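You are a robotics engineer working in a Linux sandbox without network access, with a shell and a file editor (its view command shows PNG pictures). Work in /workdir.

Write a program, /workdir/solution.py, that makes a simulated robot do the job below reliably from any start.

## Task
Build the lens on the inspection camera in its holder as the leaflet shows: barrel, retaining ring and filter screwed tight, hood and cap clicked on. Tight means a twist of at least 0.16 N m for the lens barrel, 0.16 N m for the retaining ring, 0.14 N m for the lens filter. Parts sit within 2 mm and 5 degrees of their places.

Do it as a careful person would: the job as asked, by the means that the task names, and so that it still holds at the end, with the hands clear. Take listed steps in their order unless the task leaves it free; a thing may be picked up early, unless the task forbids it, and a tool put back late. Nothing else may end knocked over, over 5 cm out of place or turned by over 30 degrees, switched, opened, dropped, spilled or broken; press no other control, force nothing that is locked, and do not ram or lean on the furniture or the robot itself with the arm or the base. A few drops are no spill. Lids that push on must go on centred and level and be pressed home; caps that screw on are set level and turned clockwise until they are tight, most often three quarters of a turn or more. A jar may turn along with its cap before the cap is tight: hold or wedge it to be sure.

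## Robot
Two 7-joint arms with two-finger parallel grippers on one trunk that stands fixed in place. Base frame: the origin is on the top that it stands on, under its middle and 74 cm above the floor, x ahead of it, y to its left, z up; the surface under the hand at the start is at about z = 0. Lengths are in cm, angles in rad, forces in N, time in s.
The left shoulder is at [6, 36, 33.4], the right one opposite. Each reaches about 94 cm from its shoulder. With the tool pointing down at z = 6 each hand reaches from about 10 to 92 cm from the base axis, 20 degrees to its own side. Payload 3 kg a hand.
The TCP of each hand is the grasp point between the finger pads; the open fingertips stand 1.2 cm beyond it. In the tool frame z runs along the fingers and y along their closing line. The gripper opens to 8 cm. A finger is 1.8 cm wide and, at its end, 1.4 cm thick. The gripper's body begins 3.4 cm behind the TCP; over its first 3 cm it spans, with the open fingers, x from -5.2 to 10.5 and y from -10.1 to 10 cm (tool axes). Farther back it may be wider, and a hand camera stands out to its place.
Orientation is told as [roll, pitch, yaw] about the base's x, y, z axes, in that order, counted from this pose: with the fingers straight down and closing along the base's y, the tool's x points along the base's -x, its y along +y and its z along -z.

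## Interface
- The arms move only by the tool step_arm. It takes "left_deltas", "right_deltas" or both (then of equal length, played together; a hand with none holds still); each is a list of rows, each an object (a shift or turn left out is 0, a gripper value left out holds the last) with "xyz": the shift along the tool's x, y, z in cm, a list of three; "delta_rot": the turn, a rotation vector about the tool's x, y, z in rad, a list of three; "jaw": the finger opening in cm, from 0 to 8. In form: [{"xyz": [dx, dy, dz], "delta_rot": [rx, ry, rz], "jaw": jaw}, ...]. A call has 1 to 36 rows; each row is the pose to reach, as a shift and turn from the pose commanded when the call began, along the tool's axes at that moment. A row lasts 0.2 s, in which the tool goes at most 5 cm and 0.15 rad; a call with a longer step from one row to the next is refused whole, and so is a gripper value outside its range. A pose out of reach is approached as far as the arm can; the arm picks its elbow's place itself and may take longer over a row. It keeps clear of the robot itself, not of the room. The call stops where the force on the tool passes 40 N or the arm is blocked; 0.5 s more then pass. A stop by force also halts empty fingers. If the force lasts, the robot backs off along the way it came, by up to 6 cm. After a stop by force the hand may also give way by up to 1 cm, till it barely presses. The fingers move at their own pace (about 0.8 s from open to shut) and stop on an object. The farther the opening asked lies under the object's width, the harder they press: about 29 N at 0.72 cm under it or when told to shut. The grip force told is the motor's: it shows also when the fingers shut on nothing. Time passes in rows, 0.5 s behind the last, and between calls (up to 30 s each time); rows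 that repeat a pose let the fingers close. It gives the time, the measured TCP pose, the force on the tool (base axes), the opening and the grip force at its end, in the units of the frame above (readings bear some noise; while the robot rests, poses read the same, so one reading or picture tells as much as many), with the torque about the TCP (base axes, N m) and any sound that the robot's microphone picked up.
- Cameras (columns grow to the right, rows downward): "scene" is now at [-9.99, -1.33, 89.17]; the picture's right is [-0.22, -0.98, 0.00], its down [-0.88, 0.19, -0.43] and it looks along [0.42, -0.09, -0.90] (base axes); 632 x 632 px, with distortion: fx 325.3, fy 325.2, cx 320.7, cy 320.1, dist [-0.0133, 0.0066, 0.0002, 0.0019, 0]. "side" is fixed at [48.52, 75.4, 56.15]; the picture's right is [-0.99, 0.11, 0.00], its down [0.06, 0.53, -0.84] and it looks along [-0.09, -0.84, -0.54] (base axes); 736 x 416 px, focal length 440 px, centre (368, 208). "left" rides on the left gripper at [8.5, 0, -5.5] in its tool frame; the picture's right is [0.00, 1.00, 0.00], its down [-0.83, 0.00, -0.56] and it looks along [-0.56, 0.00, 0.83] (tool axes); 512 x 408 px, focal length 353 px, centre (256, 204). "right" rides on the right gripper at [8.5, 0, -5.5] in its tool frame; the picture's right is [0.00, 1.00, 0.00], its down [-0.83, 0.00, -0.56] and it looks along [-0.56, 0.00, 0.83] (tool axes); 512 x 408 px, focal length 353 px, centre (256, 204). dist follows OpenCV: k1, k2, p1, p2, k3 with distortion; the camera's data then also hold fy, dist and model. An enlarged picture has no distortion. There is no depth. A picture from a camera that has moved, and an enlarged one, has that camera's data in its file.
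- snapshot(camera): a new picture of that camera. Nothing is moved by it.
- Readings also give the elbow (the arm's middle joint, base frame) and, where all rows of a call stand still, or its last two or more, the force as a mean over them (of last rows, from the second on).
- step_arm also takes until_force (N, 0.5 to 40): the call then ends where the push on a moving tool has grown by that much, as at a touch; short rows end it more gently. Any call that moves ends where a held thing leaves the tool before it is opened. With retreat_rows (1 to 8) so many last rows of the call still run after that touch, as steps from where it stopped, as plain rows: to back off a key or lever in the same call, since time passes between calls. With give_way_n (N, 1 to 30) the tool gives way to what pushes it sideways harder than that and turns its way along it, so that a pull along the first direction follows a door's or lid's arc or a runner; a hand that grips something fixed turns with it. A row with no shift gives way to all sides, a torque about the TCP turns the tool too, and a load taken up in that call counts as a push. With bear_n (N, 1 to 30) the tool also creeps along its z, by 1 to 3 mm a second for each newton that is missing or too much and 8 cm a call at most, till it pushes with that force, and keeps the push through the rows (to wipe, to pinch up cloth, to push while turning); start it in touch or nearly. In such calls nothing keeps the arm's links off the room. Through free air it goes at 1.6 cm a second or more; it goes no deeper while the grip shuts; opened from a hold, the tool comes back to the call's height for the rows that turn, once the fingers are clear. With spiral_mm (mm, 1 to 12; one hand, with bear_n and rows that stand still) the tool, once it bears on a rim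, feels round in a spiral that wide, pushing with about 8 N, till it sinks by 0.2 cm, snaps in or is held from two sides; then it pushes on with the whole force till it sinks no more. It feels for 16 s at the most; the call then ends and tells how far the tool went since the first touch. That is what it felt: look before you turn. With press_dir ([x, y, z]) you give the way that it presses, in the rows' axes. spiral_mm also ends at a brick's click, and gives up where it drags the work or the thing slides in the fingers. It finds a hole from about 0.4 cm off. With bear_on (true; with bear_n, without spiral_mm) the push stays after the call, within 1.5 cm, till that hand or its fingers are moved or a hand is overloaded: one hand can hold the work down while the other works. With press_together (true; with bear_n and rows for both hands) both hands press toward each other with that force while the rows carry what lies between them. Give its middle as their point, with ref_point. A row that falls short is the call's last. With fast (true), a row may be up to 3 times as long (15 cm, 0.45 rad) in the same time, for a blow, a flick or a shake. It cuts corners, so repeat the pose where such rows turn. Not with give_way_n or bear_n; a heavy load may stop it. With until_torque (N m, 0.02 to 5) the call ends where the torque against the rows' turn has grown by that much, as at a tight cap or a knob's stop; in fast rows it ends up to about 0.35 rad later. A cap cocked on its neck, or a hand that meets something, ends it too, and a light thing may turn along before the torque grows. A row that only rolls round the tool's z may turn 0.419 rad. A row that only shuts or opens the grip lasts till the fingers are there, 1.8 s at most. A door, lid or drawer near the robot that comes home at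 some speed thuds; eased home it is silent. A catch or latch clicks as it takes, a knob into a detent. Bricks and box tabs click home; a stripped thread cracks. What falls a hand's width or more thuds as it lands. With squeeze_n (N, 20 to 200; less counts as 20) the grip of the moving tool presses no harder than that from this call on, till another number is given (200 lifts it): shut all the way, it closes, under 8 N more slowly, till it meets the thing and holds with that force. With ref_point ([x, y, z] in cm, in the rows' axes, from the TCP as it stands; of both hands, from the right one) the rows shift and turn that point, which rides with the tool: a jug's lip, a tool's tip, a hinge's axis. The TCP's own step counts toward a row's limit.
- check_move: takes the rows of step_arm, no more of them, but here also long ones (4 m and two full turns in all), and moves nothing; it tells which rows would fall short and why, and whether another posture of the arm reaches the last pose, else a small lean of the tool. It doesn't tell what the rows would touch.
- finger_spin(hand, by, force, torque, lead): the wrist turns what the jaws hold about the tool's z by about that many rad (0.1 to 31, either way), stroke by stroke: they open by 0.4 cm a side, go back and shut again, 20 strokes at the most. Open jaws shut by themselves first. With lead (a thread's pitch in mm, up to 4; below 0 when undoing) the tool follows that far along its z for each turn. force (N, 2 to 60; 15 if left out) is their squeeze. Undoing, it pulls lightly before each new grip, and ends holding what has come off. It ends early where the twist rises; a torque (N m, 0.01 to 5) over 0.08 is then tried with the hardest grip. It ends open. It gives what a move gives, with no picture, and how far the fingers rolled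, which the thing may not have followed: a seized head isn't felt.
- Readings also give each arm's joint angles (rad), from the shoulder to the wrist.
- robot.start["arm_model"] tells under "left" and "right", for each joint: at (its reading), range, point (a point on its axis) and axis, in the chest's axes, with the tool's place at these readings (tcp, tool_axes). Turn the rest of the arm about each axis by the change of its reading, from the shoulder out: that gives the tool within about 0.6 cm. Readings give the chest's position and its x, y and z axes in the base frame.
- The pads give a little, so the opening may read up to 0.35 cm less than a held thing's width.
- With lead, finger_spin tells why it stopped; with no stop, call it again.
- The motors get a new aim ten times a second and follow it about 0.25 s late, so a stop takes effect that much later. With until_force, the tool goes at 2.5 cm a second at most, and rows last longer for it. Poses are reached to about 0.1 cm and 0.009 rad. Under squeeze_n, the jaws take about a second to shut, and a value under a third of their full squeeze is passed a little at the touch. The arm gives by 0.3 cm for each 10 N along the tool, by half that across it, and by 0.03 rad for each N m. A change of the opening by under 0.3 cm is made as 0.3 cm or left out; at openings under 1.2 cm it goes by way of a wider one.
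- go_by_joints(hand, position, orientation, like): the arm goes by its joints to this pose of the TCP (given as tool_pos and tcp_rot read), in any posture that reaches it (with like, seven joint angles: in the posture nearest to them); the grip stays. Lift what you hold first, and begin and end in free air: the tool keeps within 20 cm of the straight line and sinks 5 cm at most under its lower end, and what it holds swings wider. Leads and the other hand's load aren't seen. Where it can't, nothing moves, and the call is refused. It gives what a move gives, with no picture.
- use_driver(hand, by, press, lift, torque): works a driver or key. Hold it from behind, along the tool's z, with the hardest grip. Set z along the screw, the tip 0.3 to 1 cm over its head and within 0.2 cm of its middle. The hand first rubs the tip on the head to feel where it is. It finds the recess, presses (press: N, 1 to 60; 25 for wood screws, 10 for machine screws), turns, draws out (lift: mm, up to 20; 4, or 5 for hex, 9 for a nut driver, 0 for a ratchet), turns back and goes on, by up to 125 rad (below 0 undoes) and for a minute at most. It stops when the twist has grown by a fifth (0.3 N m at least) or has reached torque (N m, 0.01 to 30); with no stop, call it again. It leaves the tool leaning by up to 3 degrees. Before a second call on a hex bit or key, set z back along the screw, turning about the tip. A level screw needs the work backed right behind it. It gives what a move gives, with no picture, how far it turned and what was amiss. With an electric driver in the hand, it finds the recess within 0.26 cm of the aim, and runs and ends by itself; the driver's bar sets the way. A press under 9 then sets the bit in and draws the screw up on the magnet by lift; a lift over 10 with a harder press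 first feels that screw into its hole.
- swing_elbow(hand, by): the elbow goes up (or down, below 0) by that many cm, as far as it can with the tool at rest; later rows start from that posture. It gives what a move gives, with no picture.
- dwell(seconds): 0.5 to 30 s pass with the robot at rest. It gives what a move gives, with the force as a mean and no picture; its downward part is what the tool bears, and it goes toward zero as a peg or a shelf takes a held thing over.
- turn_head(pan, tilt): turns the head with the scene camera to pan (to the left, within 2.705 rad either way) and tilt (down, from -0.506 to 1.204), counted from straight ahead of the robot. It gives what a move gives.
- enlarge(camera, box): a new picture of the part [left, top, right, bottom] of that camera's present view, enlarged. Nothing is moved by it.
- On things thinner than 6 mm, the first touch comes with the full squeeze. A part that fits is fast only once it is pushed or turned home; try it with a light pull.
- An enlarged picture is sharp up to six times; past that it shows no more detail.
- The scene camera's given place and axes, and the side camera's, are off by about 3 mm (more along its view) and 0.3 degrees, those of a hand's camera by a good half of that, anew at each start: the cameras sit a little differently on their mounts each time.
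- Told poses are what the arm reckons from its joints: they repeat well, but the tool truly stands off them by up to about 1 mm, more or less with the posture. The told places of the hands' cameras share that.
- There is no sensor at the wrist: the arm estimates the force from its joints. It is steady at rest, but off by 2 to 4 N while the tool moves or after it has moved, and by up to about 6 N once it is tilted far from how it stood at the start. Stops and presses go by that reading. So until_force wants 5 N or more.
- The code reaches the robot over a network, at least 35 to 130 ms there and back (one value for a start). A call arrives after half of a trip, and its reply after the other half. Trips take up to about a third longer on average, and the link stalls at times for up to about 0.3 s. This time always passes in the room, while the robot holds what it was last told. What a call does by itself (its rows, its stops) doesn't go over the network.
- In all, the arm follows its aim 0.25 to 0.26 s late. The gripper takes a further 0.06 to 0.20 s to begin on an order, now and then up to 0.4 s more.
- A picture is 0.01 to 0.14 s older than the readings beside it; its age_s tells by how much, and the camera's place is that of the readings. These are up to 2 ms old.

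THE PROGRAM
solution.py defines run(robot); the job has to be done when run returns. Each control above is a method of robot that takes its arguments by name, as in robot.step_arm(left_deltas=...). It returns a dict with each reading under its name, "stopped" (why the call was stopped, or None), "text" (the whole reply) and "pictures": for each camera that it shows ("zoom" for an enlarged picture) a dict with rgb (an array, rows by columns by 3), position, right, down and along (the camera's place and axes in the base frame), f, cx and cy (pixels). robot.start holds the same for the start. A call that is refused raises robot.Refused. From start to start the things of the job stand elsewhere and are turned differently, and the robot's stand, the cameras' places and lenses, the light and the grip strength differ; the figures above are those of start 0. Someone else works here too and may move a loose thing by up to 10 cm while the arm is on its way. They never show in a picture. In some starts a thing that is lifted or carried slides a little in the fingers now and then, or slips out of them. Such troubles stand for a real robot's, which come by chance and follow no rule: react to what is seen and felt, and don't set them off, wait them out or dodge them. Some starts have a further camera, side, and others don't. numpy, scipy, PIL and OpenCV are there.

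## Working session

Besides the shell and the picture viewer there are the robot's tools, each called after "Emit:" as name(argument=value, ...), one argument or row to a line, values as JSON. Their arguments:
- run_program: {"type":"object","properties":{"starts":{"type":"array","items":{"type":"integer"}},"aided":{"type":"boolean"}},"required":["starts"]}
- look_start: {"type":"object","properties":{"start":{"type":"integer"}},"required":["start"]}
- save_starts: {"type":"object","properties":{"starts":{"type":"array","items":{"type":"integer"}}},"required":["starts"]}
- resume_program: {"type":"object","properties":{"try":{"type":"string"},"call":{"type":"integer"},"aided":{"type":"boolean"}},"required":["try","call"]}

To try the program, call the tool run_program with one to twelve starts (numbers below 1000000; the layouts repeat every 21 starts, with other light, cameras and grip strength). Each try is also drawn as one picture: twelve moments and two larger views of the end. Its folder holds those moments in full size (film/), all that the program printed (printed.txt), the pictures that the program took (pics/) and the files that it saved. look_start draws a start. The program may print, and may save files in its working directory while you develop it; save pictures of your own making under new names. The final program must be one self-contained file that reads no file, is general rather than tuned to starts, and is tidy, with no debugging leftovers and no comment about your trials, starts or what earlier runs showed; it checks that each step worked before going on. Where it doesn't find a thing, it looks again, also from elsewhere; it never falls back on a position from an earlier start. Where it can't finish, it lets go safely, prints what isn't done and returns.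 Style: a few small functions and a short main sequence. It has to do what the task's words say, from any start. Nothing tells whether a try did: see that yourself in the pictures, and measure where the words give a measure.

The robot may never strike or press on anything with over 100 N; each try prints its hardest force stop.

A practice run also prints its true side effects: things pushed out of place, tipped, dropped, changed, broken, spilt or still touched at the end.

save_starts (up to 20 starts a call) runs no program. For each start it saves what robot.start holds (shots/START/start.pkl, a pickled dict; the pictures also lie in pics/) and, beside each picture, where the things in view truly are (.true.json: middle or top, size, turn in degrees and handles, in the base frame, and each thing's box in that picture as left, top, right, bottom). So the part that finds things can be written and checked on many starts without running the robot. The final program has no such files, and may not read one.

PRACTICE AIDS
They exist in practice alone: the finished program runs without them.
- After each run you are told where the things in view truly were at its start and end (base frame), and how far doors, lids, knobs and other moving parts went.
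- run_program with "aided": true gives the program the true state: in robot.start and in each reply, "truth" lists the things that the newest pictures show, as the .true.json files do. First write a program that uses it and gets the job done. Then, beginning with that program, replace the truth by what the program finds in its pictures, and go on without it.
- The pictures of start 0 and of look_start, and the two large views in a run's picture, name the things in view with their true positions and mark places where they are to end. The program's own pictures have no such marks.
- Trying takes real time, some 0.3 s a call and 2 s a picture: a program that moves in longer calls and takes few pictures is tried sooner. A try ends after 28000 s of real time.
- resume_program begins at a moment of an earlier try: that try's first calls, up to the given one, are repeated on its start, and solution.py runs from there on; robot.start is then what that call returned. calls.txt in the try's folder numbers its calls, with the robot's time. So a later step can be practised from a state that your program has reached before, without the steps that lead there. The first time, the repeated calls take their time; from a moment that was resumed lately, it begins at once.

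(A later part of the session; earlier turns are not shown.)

```bash
cd /workdir; cat src/g_job.py
```

```text
# ---------------------------------------------------------------- the job

VIEWPOINTS = ((27, 11, 0, 0), (29, 11, 0, 20), (29, 11, 0, 42), (29, 34, 0, 42), (29, 34, 0, 20), (27, 34, 0, 0),
              (33, 24, 80, 0))              # of each hand's camera: x, y to its own side, yaw, tilt
MOUNT_VIEWS = ((0, 0, 10), (0, 5, 3.5), (0, 0, 3), (80, 0, 3), (-80, 0, 3), (-170, 0, 3))   # twist, aside, above
PROUD = {"set": 0.0, "screw": 0.3, "click": 0.15}   # how far over its seat a part rests till it is fastened
TIGHT, TIGHT_ENOUGH = 0.3, 0.21             # N m
PITCH = 0.75                                # mm
TRIES = 8


def camera_fit(views, top):
    """The camera's error and the mount's top that best explain where each picture shows that top."""
    def misses(v):
        result = [v[:3] / 0.2, v[3:6] / 0.004]
        for picture, seen in views:
            local, corrected = (seen - picture.position) @ picture.axes, picture.corrected(v[:6])
            miss = ([*v[6:], top[2]] - corrected.position) @ corrected.axes - local
            result.append(miss @ axes_about(unit(local)) / [0.015, 0.015, 0.1])
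        return np.concatenate(result)
    fit = least_squares(misses, np.r_[np.zeros(6), top[:2]], loss="soft_l1", x_scale="jac")
    log("camera", fit.x[:3], fit.x[3:6] * 1000, fit.x[6:], (fit.fun[6:].reshape(-1, 3) * [0.15, 0.15, 1]).ravel())  #dev
    return fit.x[:6], np.r_[fit.x[6:], top[2]]


def ended_tight(stopped):
    """Whether a spin's reason for stopping tells of enough twist."""
    twist = re.search(r"([\d.]+) N m", stopped or "")
    return float(twist[1]) >= TIGHT_ENOUGH if twist else "torque asked" in (stopped or "")


class Job:
    def __init__(self, robot):
        readings = dict(robot.start)
        self.arms = [Arm(robot, name, readings) for name in ("left", "right")]
        self.bench = Bench()
        self.planner = Planner(self.bench, self.arms)
        self.active = self.arms[0]          # only one arm works at a time; the other waits aside
        self.searches = 0                   # how many have left a part unfound

    # -- getting about

    def travel(self, arm, goal, then=()):
        """Goes there if there is a clear way, and on from there; returns whether it did."""
        if goal is not arm.home:
            self.park(self.arms[arm is self.arms[0]])
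            self.active = arm
        jaw = 2 * arm.load.radius if arm.load else 8
        postures = self.planner.hand_room(arm.load, [goal], jaw)[0] > 0 and self.planner.postures(arm, [goal, *then])
        if postures and not any("no clear posture" in arm.objections([pose]) for pose in (goal, *then)):
            for height, posture in itertools.product((5, 1), postures):
                way = self.planner.route(arm, posture, jaw, height)
                if way and arm.swing(way, goal) and not (then and "short" in arm.objections(then)):
                    return True
        return False

    def park(self, *arms):
        for arm in arms or self.by_turns():
            if np.linalg.norm(arm.aim[0] - arm.home[0]) > 1 and not self.travel(arm, arm.home):
                raise Trouble(f"the {arm.name} arm has no way out")

    def by_turns(self):
        return sorted(self.arms, key=lambda arm: arm is not self.active)

    def reach_lens(self, arm, aside, high, low):
        """Goes beside the lens, in a posture from which the TCP can go down its axis between these heights."""
        for twist in np.roll([0, -30, 30, -60, 60, -90, 90], -self.planner.whim):
            R = arm.facing(arm.mount, deg(twist))
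            R = arm.righted(R) if arm.load else R
            over, home = ((np.r_[arm.mount[:2], z], R) for z in (high, low))
            if self.travel(arm, (over[0] - aside * R[:, 0], R), [over, home]):
                return
        raise Trouble("the lens is out of reach")

    # -- finding things

    def tour(self):
        """Yields the hand cameras' pictures from all over the bench, from elsewhere after a search in vain."""
        shift = np.sin(self.searches * np.array([2.4, 1.3, 4.0])) * [3, 5, 2]
        for arm in self.by_turns():
            for x, y, yaw, tilt in VIEWPOINTS:
                R = tool_axes(arm.side * deg(yaw), deg(tilt))
                if self.travel(arm, (shift + [x, arm.side * y, 38] - R @ CAMERA_PLACE, R)):
                    arm.open()
                    yield arm, arm.picture()
                else: log("no way to viewpoint", arm.name, x, y, yaw, tilt)  #dev

    def locate(self):
        """Finds the loose parts by an enlarged look at every spot; at first the mount too, and later also what has tumbled."""
        bench, sightings, looked = self.bench, [], []
        first = bench.mount.foot is None
        for part in bench.loose():
            part.astray |= part.foot is None and not first
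        for arm, picture in self.tour():
            for spot in find_spots(picture):
                known = any(score > 0.5 and body(seen).distance(spot) < 0.5 for _, seen, score in sightings)
                if not known and bench.in_sight(spot, picture.position) and sum(apart(spot, s) < 2.5 for s in looked) < 2:
                    looked.append(spot)
                    zoom = arm.picture(spot, 7.5)
                    for part in bench.loose() + [bench.mount] * first:
                        sightings += [(part, *guess) for guess in bench.guesses(part, spot, zoom, 4)]
        if first:
            mounts = [(score, seen) for part, seen, score in sightings if part is bench.mount and score > 0.1]
            if not mounts:
                self.searches += 1
                raise Trouble("the camera is not to be seen")
            bench.mount = replace(max(mounts, key=lambda found: found[0])[1], patch=None)
        bench.assign(sightings)
        self.searches += any(part.foot is None for part in bench.loose())
        log("located", len(looked), [p.name for p in bench.loose() if p.foot is None], [(p.name, p.middle, p.axis, round(max(s for q, _, s in sightings if q is p), 2)) for p in bench.loose() if p.astray and p.foot is not None])  #dev

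    def calibrate(self, arm):
        """Finds how the hand's camera truly sits, from views of the mount from all round."""
        mount, views = self.bench.mount, []
        arm.camera_error = np.zeros(6)
        for twist, aside, above in MOUNT_VIEWS:
            R = arm.facing(mount.top, deg(twist))
            if self.travel(arm, (mount.top + above * UP - aside * R[:, 0], R)):
                picture = arm.picture(mount.middle, 4)
                seen, fit = recognise([mount], picture, grid(span(1, 0.1), span(1, 0.1), [0]), rise=0.2, lean=0)
                note(picture, seen, "mount", fit)  #dev
                if fit > 0.15:
                    views.append((picture, seen.top))
        if len(views) < 3:
            raise Trouble("the camera's mount is not to be seen")
        arm.camera_error, arm.mount = camera_fit(views, mount.top)
        mount.foot = arm.mount - mount.height * UP

    def survey(self):
        self.park()
        self.bench.learn([picture for _, picture in self.tour()])
        self.bench.mount = replace(MOUNT)
        self.locate()
        for arm in self.by_turns():
            self.calibrate(arm)

    # -- handling a part

    def inspect(self, arm, part, pose):
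        """Measures a loose part from close by; returns the pose of the grasp moved along with it."""
        picture = arm.picture(part.middle, max(part.radius, part.height / 2) + 2)
        lying = abs(part.axis[2]) < 0.7
        guesses = [part.turned(turn(yaw * UP) @ part.axis) for yaw in span(0.15 * lying, 0.05)]
        seen, fit = recognise(guesses, picture, grid(span(1, 0.1), span(1, 0.1), [0]), part, lean=0.01 + 0.02 * lying)
        if not self.bench.is_propped(part):
            seen = self.bench.at_rest(seen)
        if part.astray:
            seen, fit = best_of((seen, fit * 0.8 ** self.bench.is_propped(part)), *self.bench.guesses(part, part.middle, picture, 1.5))
            seen = right_way_round(seen, picture)
        note(picture, seen, "inspect", fit, seen.foot - part.foot, seen.axis)  #dev
        swung, alike = turn(np.cross(part.axis, seen.axis) * UP), part.axis @ seen.axis > math.cos(deg(15))
        pose = seen.middle + swung @ (pose[0] - part.middle), swung @ pose[1]
        if fit < 0.28:
            self.bench.lose(part)
            raise Trouble(f"the {part.name} is not where it was")
        part.move_to(seen)
        if not alike:
            raise Trouble(f"the {part.name} lies otherwise than it seemed")
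        return pose

    def take(self, part):
        """Lifts the part; returns the arm and how awkward its grasp is."""
        for arm, pose, jaw, awkward in self.planner.picks(part, self.arms, self.active)[:150]:
            if self.travel(arm, withdrawn(pose), [raised(pose, 3), pose]):
                break
        else:
            if self.planner.whim % 3 == 2:
                self.bench.lose(part)
                self.searches += 1
            raise Trouble(f"the {part.name} is out of reach")
        log("take", part.name, arm.name, "twist", arm.twist(*pose), "z", pose[1][:, 2], "jaw", jaw, "awkward", awkward, pose[0])  #dev
        arm.open()
        pose = self.inspect(arm, part, pose)
        above = part.middle[2] + part.depth + 2.8 - pose[0][2]
        arm.go([raised(pose, above)], jaw=jaw)
        pose = self.inspect(arm, part, pose)
        arm.follow([raised(pose, above), pose], step=0.6, until_force=10)
        log("  down", arm.pose()[0] - pose[0])  #dev
        seen = replace(part)
        part.move_to(None)
        if np.linalg.norm(arm.pose()[0] - pose[0]) > 0.45:
            raise Trouble(f"something bars the way to the {part.name}")
        arm.grasp(seen)
        arm.rise(2.5)
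        return arm, awkward

    def examine(self, arm):
        """Measures how the load sits in the fingers, in which it may have slid."""
        if not arm.holds():
            raise Trouble(f"the {arm.load.name} has slipped out")
        part, (p, R) = arm.carried(), arm.pose()
        picture = arm.picture(part.middle, max(part.radius, part.height / 2) + 1.7)
        seen, fit = recognise([part], picture, grid(span(0.3, 0.1), span(0.1, 0.1), [0]) @ R.T, part, lean=0.03)
        guesses = [part.swung(R[:, 1] * lean, p) for lean in span(0.5, 0.1)]
        free = recognise(guesses, picture, grid(span(1.2, 0.1), [0], span(1.2, 0.1)) @ R.T, **LOOSELY)
        slid, better = best_of(polish(*free, picture), polish(seen, fit, picture))
        note(picture, seen, "held", fit, R.T @ (seen.foot - part.foot), np.degrees(R.T @ (seen.axis - part.axis)), "| free", better, R.T @ (slid.foot - part.foot), np.degrees(R.T @ (slid.axis - part.axis)), "gap", arm.read("finger_gap"))  #dev
        seen = slid if better > 1.25 * fit else seen
        if not part.tall and seen.axis @ part.axis > math.cos(deg(3.5)):    # a picture does not tell so slight a lean
            seen, _ = refine(seen.turned(part.axis), picture, lean=0)
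        if max(fit, better) > 0.2:
            arm.hold(seen)

    def put_down(self, arm):
        """Sets the load down at a free place."""
        part = self.bench.named(arm.load.name)
        self.examine(arm)
        for rest, pose in itertools.islice(self.planner.rests(arm), 20):
            if self.travel(arm, raised(pose, 2), [pose, withdrawn(pose)]):
                break
        else:                                               # with no way from here, it goes straight down
            rest = self.bench.at_rest(arm.carried())
            pose = arm.bringing(rest.foot, arm.aim[1])
            if self.planner.hand_room(arm.load, [raised(pose, by) for by in (0.5, 2, 4)], part.jaw).min() < -0.1:
                raise Trouble(f"there is no room to set the {part.name} down")
        axis = pose[1] @ arm.load.axis
        self.examine(arm)
        pose, fall = setting(arm, self.bench.floor(rest.middle), arm.righted(pose[1], axis))
        log("put down", arm.twist(*pose), pose[1][:, 2], pose[0], "axis", axis, "fall", fall)  #dev
        arm.go([raised(pose, 1)], step=0.5, until_force=12)
        arm.follow([raised(pose, -0.15 * (fall == 0))], step=0.15, until_force=6)
        log("  set", arm.pose()[0] - pose[0])  #dev
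        if arm.pose()[0][2] > pose[0][2] + 0.7:
            raise Trouble(f"something is in the way of the {part.name}")
        part.move_to(rest)
        arm.release(part.jaw)
        arm.go([withdrawn(arm.aim)], step=1.5)

    def fetch(self, part):
        """Takes the part standing and from above, setting it down on the way if that needs a new grasp."""
        for _ in range(6):
            arm, awkward = self.take(part)
            if not awkward:
                return arm
            self.put_down(arm)
        raise Trouble(f"the {part.name} cannot be taken from above")

    def make_room(self, part):
        """Moves what the lens would bar once it is taller, and what bars the way to this part."""
        others = [other for other in self.bench.loose() if other is not part and other.foot is not None]
        for other in others:
            if self.bench.near_lens(other, 16) and self.planner.will_be_barred(other):
                self.put_down(self.take(other)[0])
        for other in sorted(others, key=lambda other: apart(other.middle, part.middle)):
            if apart(other.middle, part.middle) < 10 and not self.planner.within_reach(part) and self.planner.within_reach(other):
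                self.put_down(self.take(other)[0])

    # -- building

    def in_place(self, arm, part, proud=0.0):
        """The part as it would sit on the lens."""
        among = [other for other in self.bench.built if other is not part]
        return replace(part, foot=np.r_[arm.mount[:2], part.seat + proud], axis=UP, patch=None, among=among)

    def find_entry(self, arm):
        """The middle of the lens's front."""
        front = self.bench.front()
        expected = self.in_place(arm, front)
        picture = arm.picture(expected.top, front.radius + 1)
        seen, fit = recognise([expected], picture, grid(span(0.5, 0.05), span(0.5, 0.05), [0]), expected, rise=0, lean=0.004)
        note(picture, seen, "top", fit, seen.top - expected.top)  #dev
        if fit < 0.15:
            if self.planner.whim and front.joint == "set" and front is not self.bench.mount:
                self.bench.built.pop().move_to(None)        # not seen again: it may have been knocked off
            raise Trouble(f"the {front.name} is not to be seen on the lens")
        return np.r_[(seen.top + np.clip(expected.top - seen.top, -0.03, 0.03))[:2], self.bench.lens_height()]

    def insert(self, arm, part):
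        """Lowers the load onto the lens till it sits or the palm is down, and lets go of it."""
        below = arm.load.foot[2]
        self.reach_lens(arm, 5, self.bench.lens_height() + 1.5 + below, part.seat + below)
        self.examine(arm)
        if arm.load.foot[2] - TIP > part.shoulder - 0.2:
            raise Trouble(f"the {part.name} has slid in the fingers")
        entry = self.find_entry(arm)
        start = arm.bringing(entry + 0.25 * UP, arm.righted(arm.aim[1]))
        arm.go([raised(start, 1.2), start], step=1, until_force=12)
        arm.home_in(start)
        arm.snapped = False
        lowest = max(part.seat - 0.2, entry[2] + 0.4 - PALM - arm.load.foot[2])
        deep_enough = max(lowest, part.seat) + 0.65 * min(entry[2] - part.seat, 0.9)
        for force in (7, 9, 11):
            arm.follow([raised(arm.aim, lowest - arm.carried().foot[2])], step=0.15, until_force=force)
            log("  lowered", arm.carried().foot - [*entry[:2], part.seat], arm.read("ft_force"), "gap", arm.read("finger_gap"))  #dev
            if arm.carried().foot[2] < deep_enough or not arm.holds(fully=True):
                part.move_to(part.at(np.r_[entry[:2], part.seat]))
                return arm.release(part.jaw)
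        raise Trouble(f"the {part.name} does not go in")

    def surround(self, arm, part):
        """Sets the open fingers upright round the part on the lens, as far down as the palm allows."""
        z = max(part.seat + PROUD[part.joint] / 2 + part.grip + TIP, self.bench.lens_height() + 0.4 - PALM)
        if apart(arm.aim[0], part.foot) > 1.5:
            self.reach_lens(arm, 0, max(self.bench.lens_height(), part.top[2]) + 4, z)
        arm.go([(np.r_[part.foot[:2], z], tool_axes(yaw_of(arm.aim[1])))], step=1, jaw=part.jaw, until_force=12)

    def look_at_seat(self, arm, part):
        """The part as it is seen on the lens, or None, and whether that is in its place."""
        needed = 0.52 if part.ends_alike and self.planner.whim < 2 else 0.28    # the bare barrel looks a little like a ring
        expected, best = self.in_place(arm, part, PROUD[part.joint]), (None, needed)
        for rise in (0, 2, 3):
            if rise:
                arm.rise(rise, jaw=8)
            picture = arm.picture(expected.middle, max(part.radius, part.height / 2) + 1.5)
            shifts = grid(span(0.3, 0.1), span(0.3, 0.1), np.arange(0, 1.5, 0.1))
            seen, fit = recognise([expected], picture, shifts, expected, rise=0.1, lean=0.04)
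            note(picture, seen, "seat", fit, seen.foot - expected.foot, np.degrees(seen.axis[:2]))  #dev
            off = seen.middle - expected.middle
            if fit > needed and off[2] < 0.25 and np.linalg.norm(off) < 0.55 and seen.axis[2] > math.cos(deg(6)):
                return seen, True
            best = best_of(best, (seen, fit))
        return best[0], False

    def screw(self, arm, part):
        """Turns the part clockwise till it is tight; undoes it again if it jams early or never bites."""
        rolled = 0
        for torque in (TIGHT, TIGHT, TIGHT, TIGHT_ENOUGH, TIGHT_ENOUGH):
            self.surround(arm, part)
            reply = arm.spin(by=13, torque=torque, lead=PITCH)
            rolled += reply["fingers rolled"]
            if ended_tight(reply["stopped"]):
                if rolled > 9:
                    return True
                break
        arm.spin(by=-31, lead=-PITCH)
        return False

    def click(self, arm, part):
        """Presses the part with the fingertips on its rim till it snaps."""
        for force, swing in ((28, 0), (36, 1), (36, -2)):
            arm.go([(part.top + (TIP + 0.7) * UP, arm.aim[1])], step=1)
            arm.go([(arm.aim[0], turn(swing * UP) @ arm.aim[1])], jaw=part.width - 1.5)
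            arm.grip(part.width - 1.5)
            arm.follow([raised(arm.aim, -2.2)], step=0.08, until_force=force)
            log("  press", arm.pose()[0] - part.top - TIP * UP, arm.read("ft_force"), arm.snapped)  #dev
            arm.follow([(part.top + (TIP + 0.7) * UP, arm.aim[1])], step=0.5)
            if arm.snapped:
                return True
        return False

    def build_next(self):
        """Builds the next part in. One that is nowhere on the bench may have dropped onto the lens."""
        part = self.bench.loose()[0]
        if part.foot is None:
            self.locate()
        if part.foot is None:
            part.move_to(self.in_place(self.active, part))
        if not self.bench.near_lens(part, 1):
            self.make_room(part)
            self.insert(self.fetch(part), part)
        arm = self.active
        self.surround(arm, part)
        seen, sits = self.look_at_seat(arm, part)
        if sits and (part.joint == "set" or (self.screw if part.joint == "screw" else self.click)(arm, part)):
            self.bench.built.append(part)
            return
        if seen:
            arm.grip(part.jaw)
            self.surround(arm, part)
        part.move_to(None)
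        if seen:
            arm.grasp(seen)
        raise Trouble(f"the {part.name} did not go home")

    # -- after each step

    def clear_off(self):
        """Lifts the working hand clear of the lens or the bench, and empties it."""
        arm, bench = self.active, self.bench
        at_lens = bench.mount.foot is not None and apart(arm.aim[0], bench.mount.foot) < 4
        if arm.load and not arm.holds(fully=at_lens):       # there the fingers may have shut on the barrel
            part = bench.named(arm.load.name)
            part.move_to(self.in_place(arm, part) if bench.near_lens(arm.carried(), 0.5) else None)
            arm.load = None
        if not arm.load and arm.read("grasp_force") > 5:
            arm.grip(min(arm.read("finger_gap") + 1.2, 8))
        lowest = min(arm.aim[0][2] - TIP, arm.carried().lowest if arm.load else math.inf)
        free = max(part.top[2] for part in (bench.mount, *bench.parts) if bench.near_lens(part, 1)) + 2.3 if at_lens else 4.5
        if lowest < free - 0.3:
            arm.follow([raised(arm.aim, free - lowest)], step=1.5)
        if arm.load:
            self.put_down(arm)

    def persist(self, step):
        """Tries a step till it works."""
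        for self.planner.whim in range(TRIES):
            try:
                self.clear_off()
                return step()
            except (Trouble, ValueError) as trouble:        # a fit to a useless picture ends in the latter
                reason = str(trouble)
                log("TROUBLE", self.active.robot.n, repr(trouble), *([] if isinstance(trouble, Trouble) else [__import__('traceback').format_exc()]))  #dev
        raise Trouble(reason)


def run(robot):
    job = Job(robot)
    try:
        job.persist(job.survey)
        while job.bench.loose():
            job.persist(job.build_next)
    except Trouble as trouble:
        print(f"Not built in, as {trouble}: {', '.join(part.name for part in job.bench.loose())}.")
    try:
        job.persist(job.park)
    except Trouble as trouble:
        print(f"The hands are not back at rest, as {trouble}.")
```

```bash
cd /workdir; cat src/c_vision.py; cat dev/devhead.py dev/r1.py dev/r2.py
```

```text
# ---------------------------------------------------------------- pictures

def sample(image, pixels):
    """The image's values at these pixels."""
    flat = pixels.reshape(-1, 2).astype(np.float32) - 0.5
    padded = np.pad(flat, ((0, 512 - len(flat) % 512), (0, 0))).reshape(-1, 512, 2)
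    values = cv2.remap(image, padded, None, cv2.INTER_LINEAR, borderMode=cv2.BORDER_REPLICATE)
    return values.reshape(-1, 3)[:len(flat)].reshape(*pixels.shape[:-1], 3)


def edge_field(image, blur, faint):
    """Per pixel: the edge's direction as a vector of twice its angle, and its strength, from 0 to 1."""
    gx, gy = (cv2.Sobel(image, -1, *d, scale=1 / 8) for d in ((1, 0), (0, 1)))
    field = np.stack([gx * gx - gy * gy, 2 * gx * gy, gx * gx + gy * gy], -1).sum(2)
    field = cv2.GaussianBlur(field, (0, 0), blur)
    return field / (field[..., 2:] + faint ** 2)


@dataclass
class Picture:
    position: np.ndarray
    axes: np.ndarray                # columns: right, down, along
    f: float
    centre: tuple
    rgb: np.ndarray = None

    @cached_property
    def tones(self):
        return cv2.GaussianBlur(np.log(self.rgb.astype(np.float32) + 25), (0, 0), 0.7)

    @cached_property
    def edges(self):
        return edge_field(self.tones, 0.5, 0.06)

    def corrected(self, error):
        """The picture with its camera shifted and turned along its own axes."""
        return replace(self, position=self.position + self.axes @ error[:3], axes=self.axes @ turn(error[3:]))

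    def reduced(self, by):
        rgb = cv2.resize(self.rgb, None, fx=by, fy=by, interpolation=cv2.INTER_AREA)
        return replace(self, f=self.f * by, centre=np.multiply(self.centre, by), rgb=rgb)

    def project(self, points):
        local = (points - self.position) @ self.axes
        return self.f * local[..., :2] / np.maximum(local[..., 2:], 0.1) + self.centre

    def scale(self, point):
        """Pixels per cm there."""
        return self.f / max((point - self.position) @ self.axes[:, 2], 0.1)

    def shows(self, points):
        """Which points lie in the picture and not behind the open fingers."""
        pixels = self.project(points)
        across, down = np.moveaxis((pixels - self.centre) / self.f, -1, 0)
        inside = (pixels > 2).all(-1) & (pixels < np.array(self.rgb.shape[1::-1]) - 2).all(-1)
        return inside & ((down < 0.27) | (abs(across) < 0.37))

    def colours(self, points):
        """The tones at these points; not a number where they are not seen."""
        return np.where(self.shows(points)[..., None], sample(self.tones, self.project(points)), np.nan)

    def normals(self, points, tangents):
        along = unit(self.project(points + 0.01 * tangents) - self.project(points))
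        return along[:, ::-1] * [1, -1]

    def support(self, points, tangents, shifts):
        """How well a line's points lie on edges of their direction, for each shift of the line."""
        nx, ny = self.normals(points, tangents).T
        field = sample(self.edges, self.project(points + shifts[:, None]))
        return (field[..., 0] * (nx * nx - ny * ny) + field[..., 1] * 2 * nx * ny).mean(1)

    def nearest_edges(self, points, tangents, reach):
        """For each point of a line: the edge's pixel beside it, the normal there and a weight."""
        pixels, normals = self.project(points), self.normals(points, tangents)
        steps = span(reach + 1, 0.5)
        rays = pixels[:, None] + steps[:, None] * normals[:, None]
        tones = np.mean([sample(self.tones, rays + k * normals[:, None, ::-1] * [1, -1]) for k in range(-2, 3)], 0)
        rise = np.linalg.norm(tones[:, 2:] - tones[:, :-2], axis=2)
        before, here, after, steps = rise[:, :-2], rise[:, 1:-1], rise[:, 2:], steps[2:-2]
        peaks = (here > before) & (here >= after)
        best = np.arange(len(points)), np.argmax(peaks * np.sqrt(here) * np.exp(-(steps / reach) ** 2), 1)
        fine = (before - after) / np.minimum(before - 2 * here + after, -1e-9)
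        offsets = steps[best[1]] + 0.25 * np.clip(fine[best], -1, 1)
        return pixels + offsets[:, None] * normals, normals, peaks[best] * np.minimum(here[best] / 0.06, 1)


# ---------------------------------------------------------------- seeing a part

LOOSELY = dict(rise=0.15, lean=0.06)         # the freedom of a fit where the part need not rest flat


def facets(part):
    """The cross-section's sides and their outward normals."""
    sides = np.roll(part.profile, -1, 0) - part.profile
    return sides, unit(sides[:, ::-1] * [1, -1])


def revolve(part, sections, angles):
    """Vectors (radius, height) of the cross-section turned about the part's axis."""
    local = np.stack([sections[:, 0] * np.cos(angles), sections[:, 0] * np.sin(angles), sections[:, 1]], 1)
    return local @ axes_about(part.axis).T


def unhidden(part, points, eye):
    """Which points neither the part nor those around it hide."""
    rays = points[:, None] + unit(eye - points)[:, None] * np.linspace(0.2, 3, 50)[:, None] ** 2
    seen = np.ones(len(points), bool)
    for solid in (part, *part.among):
        body = np.zeros((900, 300), np.uint8)
        cv2.fillPoly(body, [np.round(solid.profile * 100).astype(np.int32) + [0, 5]], 1)
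        x, y, z = np.moveaxis((rays - solid.foot) @ axes_about(solid.axis) * 100, -1, 0)
        cells = np.clip(z + 5.5, 0, 899).astype(int), np.minimum(np.hypot(x, y) + 0.5, 299).astype(int)
        seen &= ~cv2.erode(body, np.ones((3, 3)))[cells].any(1)
    return seen


def outline(part, eye, n):
    """Points and tangents of the part's contours as seen from there, n to a circle."""
    sides, normals = facets(part)
    x, y, z = (eye - part.foot) @ axes_about(part.axis)
    angles = np.linspace(0, math.tau, n, endpoint=False)
    lines = [(r, h, a, 1, 0, a + math.pi / 2) for r, h in part.bands for a in angles]
    for (r, h), side, before, normal in zip(part.profile, sides, np.roll(normals, 1, 0), normals):
        sight = np.stack([x * np.cos(angles) + y * np.sin(angles) - r, np.full(n, z - h)], 1)
        if r > 0 and before[0] * normal[1] > before[1] * normal[0]:
            lines += [(r, h, a, 1, 0, a + math.pi / 2) for a in angles[(sight @ before) * (sight @ normal) < 0]]
        grazing = (normal[0] * r + normal[1] * (h - z)) / (normal[0] * math.hypot(x, y) + 1e-9)
        if normal[0] > 0.5 and abs(grazing) < 1:
            count = int(np.linalg.norm(side) * n / 12)
            for k, way in itertools.product(range(count), (1, -1)):
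                a = math.atan2(y, x) + way * math.acos(grazing)
                lines.append((*((r, h) + side * (k + 0.5) / count), a, *unit(side), a))
    lines = np.array(lines)
    points, tangents = part.foot + revolve(part, lines[:, :2], lines[:, 2]), revolve(part, lines[:, 3:5], lines[:, 5])
    seen = unhidden(part, points, eye)
    return points[seen], tangents[seen]


def colour_match(part, picture):
    """How like the part's colours the picture is where the part would be, from 0 to 1."""
    sides, normals = facets(part)
    skin = np.array([(*(corner + side * k), *normal) for corner, side, normal in zip(part.profile, sides, normals)
                     for k in np.linspace(0, 1, round(np.linalg.norm(side) / 0.2) + 2)[1:-1]])
    skin, angles = np.repeat(skin, 16, 0), np.tile(np.arange(16) * math.tau / 16, len(skin))
    walls = part.ends_alike and part.among      # shiny walls mirror the bench, but a ring's top mirrors the barrel
    plain = (revolve(part, skin[:, 2:], angles)[:, 2] > (-0.1 if walls else 0.85)) & (skin[:, 0] > 0.65 * part.radius)
    areas = [(part.foot + revolve(part, skin[plain, :2], angles[plain]), part.colour)]
    if part.patch:
        areas.append((part.foot + revolve(part, np.tile(part.patch[:2], (16, 1)), angles[:16]), part.patch[2]))
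    match = 1.0
    for points, colour in areas:
        points = points[unhidden(part, points, picture.position) & picture.shows(points)]
        if len(points):
            gain, paler = grid(np.geomspace(0.1 if colour == BLACK else 0.4, 2, 16), [-0.08, 0, 0.12]).T[..., None]
            shades = np.log(np.clip(gain * (colour + paler * (max(colour) - np.array(colour))), 0, 255) + 25)
            misses = np.linalg.norm(sample(picture.tones, picture.project(points))[:, None] - shades, axis=2).min(1)
            match /= 1 + (np.quantile(misses, 0.4) / 0.27) ** 4
    return match


def knurled(part, picture, height):
    """How plainly the part's wall shows the ridges of a knurl at this height."""
    angles = np.linspace(0, math.tau, 720, endpoint=False)
    outward = revolve(part, np.tile([1, 0], (720, 1)), angles)
    points = part.foot + height * part.axis + part.radius * outward
    facing = (outward * unit(picture.position - points)).sum(1) > 0.25
    tones = sample(picture.tones, picture.project(points)).mean(1)
    steps = np.clip(tones - np.roll(tones, 6), -0.1, 0.1) * facing
    return abs(np.fft.rfft(steps))[RIDGES - 4:RIDGES + 5].max() / max(facing.sum(), 100)


def right_way_round(part, picture):
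    """The part turned end for end if its knurl shows at the other end."""
    if part.knurl and knurled(part, picture, part.height - part.knurl) > max(0.025, 1.5 * knurled(part, picture, part.knurl)):
        return part.turned(-part.axis)
    return part


def search(part, picture, shifts, count):
    """Yields the part at the best few of these shifts, each with how well its outline lies on edges there."""
    fit = picture.support(*outline(part, picture.position, 32), shifts)
    for _ in range(count):
        best = fit.argmax()
        yield part.at(part.foot + shifts[best], part.axis), fit[best]
        fit[np.linalg.norm(shifts - shifts[best], axis=1) < 0.19] = 0


def refine(part, picture, rise=0.03, lean=0.01):
    """The part fitted to the picture's edges, free to rise and lean by about so much, and the share of its
    outline that lies on edges, counted in the direction in which that is least."""
    slack = np.array([0.3, 0.3, rise, lean, lean, 0.1])
    scale = picture.scale(part.middle)
    blur = max(0.8, 0.02 * scale)
    for reach in (0.2, 0.1, 0.05):
        points, tangents = outline(part, picture.position, 100)
        edges, normals, weights = picture.nearest_edges(points, tangents, max(reach * scale, 2))
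        inside = ((edges > 3) & (edges < np.array(picture.rgb.shape[1::-1]) - 3)).all(1)
        weights *= inside
        miss = ((picture.project(points) - edges) * normals).sum(1) / blur
        pull = np.stack([((picture.project(points + d) - picture.project(points)) * normals).sum(1)
                         for d in np.eye(3) * 0.001], 1) / (0.001 * blur)
        J = np.hstack([pull, np.cross(points - part.middle, pull)]) * slack
        step = np.zeros(6)
        for tolerance in np.geomspace(max(reach * scale / blur / 2, 1), 1, 6):
            weighted = J.T * weights / (1 + ((miss + J @ step) / tolerance) ** 2) ** 2 / 10
            step = -np.linalg.solve(weighted @ J + np.eye(6), weighted @ miss)
        axis = turn(step[3:] * slack[3:]) @ part.axis
        part = part.at(part.middle + step[:3] * slack[:3] - axis * part.height / 2, axis)
    wanted, found = (normals.T * share @ normals for share in (0.25 + 0.75 * inside, weights * np.exp(-(miss + J @ step) ** 2)))
    return part, np.linalg.eigvals(np.linalg.solve(wanted + 1e-6 * np.eye(2), found)).real.min()


def best_of(*fits):
    return max(fits, key=lambda fit: fit[1])


def recognise(guesses, picture, shifts, expected=None, **freedom):
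    """The best of these guesses at a part's pose fitted to the picture, and a score from 0 to 1."""
    coarse = picture.reduced(min(1, 13 / picture.scale(guesses[0].middle)))
    found = [peak for guess in guesses for peak in search(guess, coarse, shifts, max(1, 6 // len(guesses)))]
    starts = [guess for guess, fit in sorted(found, key=lambda peak: -peak[1])[:6 + len(guesses) // 25] if fit > 0.2]
    best = guesses[0], 0.0
    for guess in filter(None, [expected, *starts]):
        if colour_match(guess, picture) > 0.1:
            guess, fit = refine(guess, picture, **freedom)
            best = best_of(best, (guess, fit * colour_match(guess, picture)))
    return best


def polish(part, score, picture, floor=0.0):
    """Improves a free fit by beginning it anew from poses scattered around the best one so far."""
    scatter = axes_about(unit(part.middle - picture.position)) * [0.12, 0.12, 0.4]
    for shift, lean in np.random.default_rng(0).normal(size=(150, 2, 3)):
        guess = part.at(part.foot + scatter @ shift, part.axis).turned(turn(0.06 * lean) @ part.axis)
        seen, fit = refine(guess, picture, **LOOSELY)
        if fit > score and seen.lowest > floor - 0.15:
            part, score = best_of((part, score), (seen, fit * colour_match(seen, picture)))
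    return part, score


import pickle, time, os
np.set_printoptions(precision=2, suppress=True, linewidth=200)
LOG = open('log.txt', 'w')
def log(*a):
    a = [round(float(v), 2) if isinstance(v, (float, np.floating)) else v for v in a]
    print(*a, file=LOG, flush=True)
    if a[0] in ('TROUBLE', 'located', 'put down', 'FAULT'): print(*a, flush=True)
def plain(p): return {k: getattr(p, k) for k in ('position', 'axes', 'f', 'centre', 'rgb')}
NOTES = []; TRUTH = [{}]
def note(picture, seen, what, *a):
    log(f"  [{len(NOTES)}]", what, seen.name, *a, *(["| true", t['centre'][:2], t['foot_top_z'], t['tilt'], "seen", seen.middle[:2], seen.foot[2]] if (t := TRUTH[0].get(seen.name)) else []))
    d = plain(picture); d['rgb'] = cv2.imencode('.png', d['rgb'])[1]
    NOTES.append((what, seen.name, seen.foot, seen.axis, [(p.name, p.foot) for p in seen.among], d, a[0]))
class Counted:
    def __init__(s, robot): s.r = robot; s.start = robot.start; s.n = 0; s.last = {}; s.clock = 0
    def __getattr__(s, k):
        f = getattr(s.r, k)
        if not callable(f) or k == 'Refused': return f
        def g(**a):
            r = f(**a); s.n += 1
            for line_ in r['text'].split('\n'):
                if any(w in line_.lower() for w in ('sound', 'heard', 'click', 'thud', 'crack')): log('   ~', s.n, line_[:200])
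            if r.get('stopped'): log('   !', s.n, k, r["stopped"].replace("; the commanded pose now lies on the row's line, as far along as the tool got", "").replace("the force on the tool changed by as much as was asked", "touch")[:200])
            if k == 'enlarge' and 'truth' in r: s.truth = {t['name']: t for t in r['truth']}; TRUTH[0] = s.truth
            s.last = r; s.clock = r.get('clock', s.clock); return r
        return g
def save_state(job, robot, tag):
    b = job.bench
    st = dict(n=robot.n, model=robot.start['arm_model'], chest=robot.start['chest position'], parts=[(p.foot, p.axis) for p in b.parts], mount=b.mount.foot, built=len(b.built),
              trays=[(t.middle, t.axes, t.half, t.rounding) for t in b.trays], leaflet=[(t.middle, t.axes, t.half, t.rounding) for t in b.leaflet], limits=b.limits,
              arms=[(a.camera_error, a.mount, a.offsets, a.aim, a.load and (a.load.name, a.load.foot, a.load.axis)) for a in job.arms], readings={k: v for k, v in job.arms[0].readings.items() if k.startswith(('left_', 'right_'))},
              active=job.active and job.active.name)
    pickle.dump(st, open(f'state_{tag}.pkl', 'wb')); log('STATE', tag, 'call', robot.n, 'clock', robot.clock)
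def load_state(robot, f):
    st = pickle.load(open(f, 'rb')); robot.n = st['n']
    robot.start = {'arm_model': st['model'], 'chest position': st['chest'], **st['readings'], **{k: v for k, v in robot.start.items() if k.startswith(('left_', 'right_'))}}
    job = Job(robot); b = job.bench
    for p, (f_, a) in zip(b.parts, st['parts']): p.foot, p.axis = f_, a
    b.mount.foot, b.mount.axis, b.mount.patch = st['mount'], UP, None; b.built = b.parts[:st['built']]; b.trays = [Block(*t) for t in st['trays']]; b.leaflet = [Block(*t) for t in st['leaflet']]; b.limits = st['limits']
    for a, (e, m, o, aim, load) in zip(job.arms, st['arms']):
        a.camera_error, a.mount, a.offsets, a.aim = e, m, o, aim
        if load: a.load = [p for p in b.parts if p.name == load[0]][0].at(*load[1:])
        if a.name == st['active']: job.active = a
    return job


def run(robot):
    robot = Counted(robot); t0 = time.time()
    job = load_state(robot, '/workdir/dev/state.pkl') if robot.start['clock'] > 1 else Job(robot)
    try:
        if job.bench.mount.foot is None:
            job.persist(job.survey); save_state(job, robot, 0)
        while job.bench.loose():
            job.persist(job.build_next); save_state(job, robot, len(job.bench.built))
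    except Trouble as trouble:
        print("GAVE UP", trouble)
    finally:
        save_state(job, robot, 'end')
        pickle.dump(NOTES, open('notes.pkl', 'wb'))
    job.persist(job.park)
    print("END calls", robot.n, "real", round(time.time() - t0), "cpu", round(time.process_time()))


def tumble(job, name, how):
    """practice only: leaves a part lying, upside down or on a tray's rim"""
    b = job.bench; part = b.named(name); log('FAULT', name, how)
    if how == 'rim':
        arm, awk = job.take(part)
        spots = [t.middle + t.axes @ (np.array([k * 4, way * (t.half[1] + off), 0]) if t.half[0] > t.half[1] else np.array([way * (t.half[0] + off), k * 4, 0])) for t in b.trays for k in (0, 1, -1, 2, -2) for way in (1, -1) for off in [0.6 if part.radius < 2 else -2.1]]
        for s in spots:
            if min(apart(s, p.middle) for p in b.loose() if p.foot is not None) > 8 and apart(s, b.mount.foot) > 15:
                if job.travel(arm, arm.bringing(s * [1, 1, 0] + 3.5 * UP, arm.righted(arm.facing(s)))): break
        arm.go([raised(arm.aim, -1.7)]); part.move_to(part.at(s * [1, 1, 0] + UP)); arm.release(8); arm.rise(5)
        return
    job.inspect = lambda arm, part, pose: pose; job.examine = lambda arm: None
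    try:
        part.move_to(part.turned(-UP))
        for _ in range(4):
            job.put_down(job.take(part)[0])
            if standing(part) or how == 'lying' and abs(part.axis[2]) < 0.7: break
    finally:
        del job.inspect, job.examine


FAULTS = [('rear lens cell', 'over'), ('short spacer', 'lying'), ('third lens cell', 'rim'), ('lens filter', 'over'), ('lens hood', 'lying'), ('dust cap', 'over'), ('retaining ring', 'rim'), ('focus ring', 'lying')]


def run(robot):
    robot = Counted(robot); t0 = time.time()
    job = load_state(robot, '/workdir/dev/state.pkl') if robot.start['clock'] > 1 else Job(robot)
    try:
        if job.bench.mount.foot is None:
            job.persist(job.survey); save_state(job, robot, 0)
            for name, how in FAULTS:
                try: job.clear_off(); tumble(job, name, how)
                except Trouble as t: log('FAULT', 'failed', t)
            job.clear_off(); save_state(job, robot, 'tumbled')
        places = {name: job.bench.named(name).foot for name, _ in FAULTS}
        for name, _ in FAULTS: job.bench.named(name).move_to(None)
        job.locate(); save_state(job, robot, 'located')
        while job.bench.loose():
            job.persist(job.build_next); save_state(job, robot, len(job.bench.built))
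    except Trouble as trouble:
        print("GAVE UP", trouble)
    finally:
        save_state(job, robot, 'end')
        pickle.dump(NOTES, open('notes.pkl', 'wb'))
    job.persist(job.park)
    print("END calls", robot.n, "real", round(time.time() - t0), "cpu", round(time.process_time()))
```

```bash
cd /workdir; cat dev/off.py dev/st.py dev/lay.py dev/fake.py dev/t37.py dev/t38.py dev/t39.py; ls runs | tail -20
```

```text
# whole job offline: kinematics + planning only
from lay import *
S=src(); S.note=lambda *a:None
import itertools
def patch(job,r,L):
    S.log=lambda *a:L.append(a)
    J=S.Job
    J.inspect=lambda s,arm,part,pose:pose
    J.examine=lambda s,arm:None
    J.find_entry=lambda s,arm:np.r_[arm.mount[:2],s.bench.lens_height()]
    J.look_at_seat=lambda s,arm,part:(part,True)
    S.Arm.holds=lambda s,fully=False:True
    def spin(s,**k):
        return {'fingers rolled':13,'stopped':'torque asked'}
    S.Arm.spin=spin
    oc=S.Job.__dict__.get('_click') or S.Job.click; S.Job._click=oc
    def click(s,arm,part): arm.snapped=True; return oc(s,arm,part)
    S.Job.click=click
    def locate(s): raise RuntimeError('locate')
    J.locate=locate
def play(n,r,job):
    L=[]; r.n=0; r.t=0; patch(job,r,L); t0=time.time(); msg=''
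    try:
        while job.bench.loose(): job.persist(job.build_next)
        job.persist(job.park)
    except (S.Trouble,RuntimeError) as e: msg=f'FAIL {e} {job.bench.loose()[0].name if job.bench.loose() else ""}'
    takes=[a for a in L if a[0]=='take']
    print(n,msg or 'ok','calls',r.n,'sim',round(r.t),'cpu',round(time.time()-t0),'mount',job.bench.mount.foot[:2],'extra takes',[(a[1],round(float(a[10]),1)) for i,a in enumerate(takes) if any(b[1]==a[1] for b in takes[i+1:])],set(str(a[2]) for a in L if a[0]=='TROUBLE'),flush=True)
    return L
if __name__=='__main__':
    S.log=lambda *a:None
    for n,r,job in layouts(S,[int(v) for v in sys.argv[1:]]):
        L=play(n,r,job)
        if os.environ.get('V'):
            for a in L:
                if not a[0].startswith('  '): print('   ',*a)
# a job on the fake robot from a saved state
from fake import *
def state(S,f,n=0):
    st=pickle.load(open(f,'rb')); r=Fake(n)
    r.start={**r.start,'arm_model':st['model'],'chest position':st['chest'],**st['readings']}; r.R=dict(r.start); r.S=S
    r.arms={k:S.Arm(r,k,r.R) for k in('left','right')}
    job=S.Job(r); b=job.bench
    for p,(f_,a) in zip(b.parts,st['parts']): p.foot,p.axis=f_,a
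    b.mount.foot,b.mount.axis,b.mount.patch=st['mount'],S.UP,None; b.built=b.parts[:st['built']]; b.trays=[S.Block(*t) for t in st['trays']]; b.leaflet=[S.Block(*t) for t in st['leaflet']]; b.limits=st['limits']
    for a,(e,m,o,aim,load) in zip(job.arms,st['arms']):
        a.mount=m
        if a.name==st['active']: job.active=a
    return r,job,st
# cache of layouts (bench furniture + true parts)
from fake import *
def layouts(S,which=None):
    fn='/workdir/dev/lay.pkl'; L=pickle.load(open(fn,'rb')) if os.path.exists(fn) else {}
    for f in sorted(glob.glob('/workdir/runs/01[3-9]_*/D.pkl'))+['/workdir/runs/012_start13/D.pkl']:
        n=int(f.split('start')[1].split('/')[0])%21
        if n in L: continue
        T,W,Z,_=pickle.load(open(f,'rb')); b=S.Bench(); b.learn([S.Picture(**w) for _,w in W])
        m=max((b.guess(b.mount,s,S.Picture(**z),3) for _,s,z in Z),key=lambda q:q[1])[0]; P=[]
        for p in b.parts:
            t=T[p.name]; c=np.array(t['centre'])
            if 'barrel' in p.name:
                G=[b.guess(p,s,S.Picture(**z),4) for _,s,z in Z if S.apart(s,c)<5] or [b.guess(p,c,S.Picture(**w),1) for _,w in W if S.Picture(**w).shows(c)]
                g=max(G,key=lambda q:q[1])[0]; P.append((g.foot,g.axis))
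            else: P.append((np.r_[c[:2],t['foot_top_z'][0]],S.UP))
        tb=lambda B:[(t.middle,t.axes,t.half,t.rounding) for t in B]
        L[n]=dict(mount=m.foot,parts=P,trays=tb(b.trays),leaflet=tb(b.leaflet),limits=b.limits); pickle.dump(L,open(fn,'wb'))
    for n in sorted(L):
        if which and n not in which: continue
        st=L[n]; r=Fake(n,S); job=S.Job(r); b=job.bench
        for p,(f_,a) in zip(b.parts,st['parts']): p.foot,p.axis=f_,a
        b.mount.foot,b.mount.axis=st['mount'],S.UP; b.trays=[S.Block(*t) for t in st['trays']]; b.leaflet=[S.Block(*t) for t in st['leaflet']]; b.limits=st['limits']
        for a in job.arms: job.park(a); a.mount=b.mount.top
        yield n,r,job
from data import *
from scipy.spatial.transform import Rotation
class Fake:
    """kinematic stand-in"""
    def __init__(s,n,S=None):
        s.start=pickle.load(open(f'/workdir/shots/{n}/start.pkl','rb')); s.S=S; s.R=dict(s.start); s.t=0
        if S: s.arms={k:S.Arm(s,k,s.R) for k in('left','right')}
    def set(s,name,p,R,j):
        s.R[name+'_tool_pos']=np.array(p); s.R[name+'_tcp_rot']=Rotation.from_matrix(R@s.S.tool_axes(0).T).as_euler('xyz'); s.R[name+'_joint angles']=np.array(j)
    def reply(s): return {**{k:v for k,v in s.R.items() if k.startswith(('left_','right_'))},'stopped':None,'text':''}
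    def step_arm(s,**k):
        for name in('left','right'):
            if name+'_deltas' in k:
                a=s.arms[name]; p,R=a.pose(); j=a.read('joint angles')[None]
                for r in k[name+'_deltas']:
                    if 'jaw' in r: s.R[name+'_finger_gap']=r['jaw']
                    q=(p+R@r['xyz'],R@s.S.turn(r['delta_rot'])); j=a.solve(*q,j); s.t+=0.2
                    if np.isnan(j[0,0]): break
                    s.set(name,*q,j[0])
        s.t+=.5; s.n+=1
        return s.reply()
    n=0
    class Refused(Exception): pass
    def check_move(s,**k): return {'text':''}
    def go_by_joints(s,hand,position,orientation,like):
        s.t+=1+abs(np.array(like)-s.R[hand+'_joint angles']).max()*1.25; s.n+=1
        s.R[hand+'_joint angles']=np.array(like); s.R[hand+'_tool_pos']=np.array(position); s.R[hand+'_tcp_rot']=np.array(orientation); return s.reply()
from st import *
import off
S=off.S; L=[]
r,job,st=state(S,'/workdir/runs/044_start31/state_7.pkl'); off.patch(job,r,L); S.log=lambda *a:print(*a)
b=job.bench; part=b.named('lens barrel'); job.clear_off(); arm=job.arms[1]; P=job.planner
part.move_to(part.at(np.array([32,-54,0.])))
for tilt in (10,-10):
  pose=(np.array([32,-54,7.2]),S.tool_axes(arm.bearing([32,-54])-0.52,S.deg(tilt))); print(pose[1][:,2])
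  w=S.withdrawn(pose); ps=P.postures(arm,[w,pose]); print(ps,P.hand_room(None,[w],8))
for sgn in (1,-1):
  R=S.tool_axes(arm.bearing([32,-54])-0.52); R=S.aligning(R[:,2],S.unit([0.07,-0.15,-0.99]))@R
w=S.withdrawn((np.array([32,-54,7.2]),R)); ps=P.postures(arm,[w]); print(ps,P.hand_room(None,[w],8))
for q0 in ps:
  arm.call('go_by_joints',hand='right',position=w[0],orientation=S.Rotation.from_matrix(R@S.tool_axes(0).T).as_euler('xyz'),like=q0); arm.settle(); arm.trail=[]
  print('from',q0)
  for a,pose,jaw,awk in P.picks(part,job.arms,job.active)[:5]:
    goal=S.withdrawn(pose); ps=P.postures(a,[goal,S.raised(pose,3),pose])
    print(a.name,round(a.twist(*pose),2),jaw,awk,'room',P.hand_room(None,[goal],8),[(P.route(a,q,8,1) is not None) for q in ps])
from st import *
import off
S=off.S; L=[]
r,job,st=state(S,'/workdir/runs/044_start29/state_end.pkl'); off.patch(job,r,L); S.log=lambda *a:print(*a)
b=job.bench; part=b.named('lens barrel'); arm=job.arms[1]; P=job.planner
q=arm.read('joint angles'); print(q,arm.aim[0],'hand',P.hand_room(None,[arm.aim],8),'link',P.link_room(arm,q[None]))
B=arm.link_balls(q[None])[0]; print(np.c_[B,[b.clearance(x[None]) for x in B]])
for x in P.ladder(arm,q,8): print(x,arm.poses(x[None])[0][0],P.hand_room(None,arm.poses(x[None]),8),P.link_room(arm,x[None]))
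print(part.middle,part.axis)
n=0
for a,pose,jaw,awk in P.picks(part,job.arms,job.active)[:150]:
    goal=S.withdrawn(pose); ps=P.postures(a,[goal,S.raised(pose,3),pose])
    if ps: print(a.name,round(a.twist(*pose),2),jaw,round(awk,1),pose[0],pose[1][:,2],'room',P.hand_room(None,[goal],8),ps)
from st import *
import re
S=src(); S.log=lambda *a:None
r,job,st=state(S,'/workdir/runs/044_start29/state_end.pkl'); arm=job.arms[1]
def own(arm,Q,off=7):
    Q=np.array(Q,float); places,axes,tcp,R=arm.chain(Q); B=arm.link_balls(Q)[:,3:]
    H=np.stack([places[1]+w*off*axes[1] for w in(1,-1)],1)
    return (np.linalg.norm(B[:,:,None,:3]-H[:,None],axis=-1)-B[:,:,None,3]-6).min(1)
ref=[[-0.27,0.17,-1.68,2.87,-2.05,-0.26,1.56],[2.53,0.15,-1.54,2.88,-2.6,-0.3,-3.2],[-0.14,0.15,1.54,2.88,2.6,-0.3,-1.75],[2.46,0.34,-1.32,2.88,-2.05,-0.37,1.3],[0.12,0.11,-2.08,2.92,-1.92,-0.2,1.51],[2.08,0.29,-0.96,2.88,-2.05,-0.26,1.27],[-0.37,-0.15,-1.62,2.91,-2.,0.03,1.51],[1.46,0.07,-0.89,2.68,-1.81,-0.16,1.3],[2.15,0.06,-1.1,2.87,-1.95,-0.08,-0.17],
 [-0.61,-0.31,0,2.99,0,0.47,0.44],[-1.7,0.12,1.33,2.59,2.6,-0.45,-1.91],[-2.75,0.16,0.82,2.73,-2.6,-0.16,1.75],[-1.82,0.06,0.,2.76,-2.32,-0.11,2.03],[-1.5,-0.11,0,2.96,-0.82,0.43,0.81],[-1.54,-0.07,0.,2.92,-1.53,0.3,1.43],[0,0,1.5,2.8,0,.5,0],[0,0,-1.5,2.8,0,.5,0],[0,0,1.5,2.99,0,.5,0]]
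for a in job.arms:
    print(a.name)
    for q,o in zip(ref,own(a,ref)): print(np.array(q),o)
033_start0
034_start0
035_start0
036_start0
037_start22
038_start22
039_start22
040_start0
041_start21
041_start23
042_start24
042_start25
042_start26
042_start27
043_start28
043_start29
044_start29
044_start30
044_start31
044_start32
```

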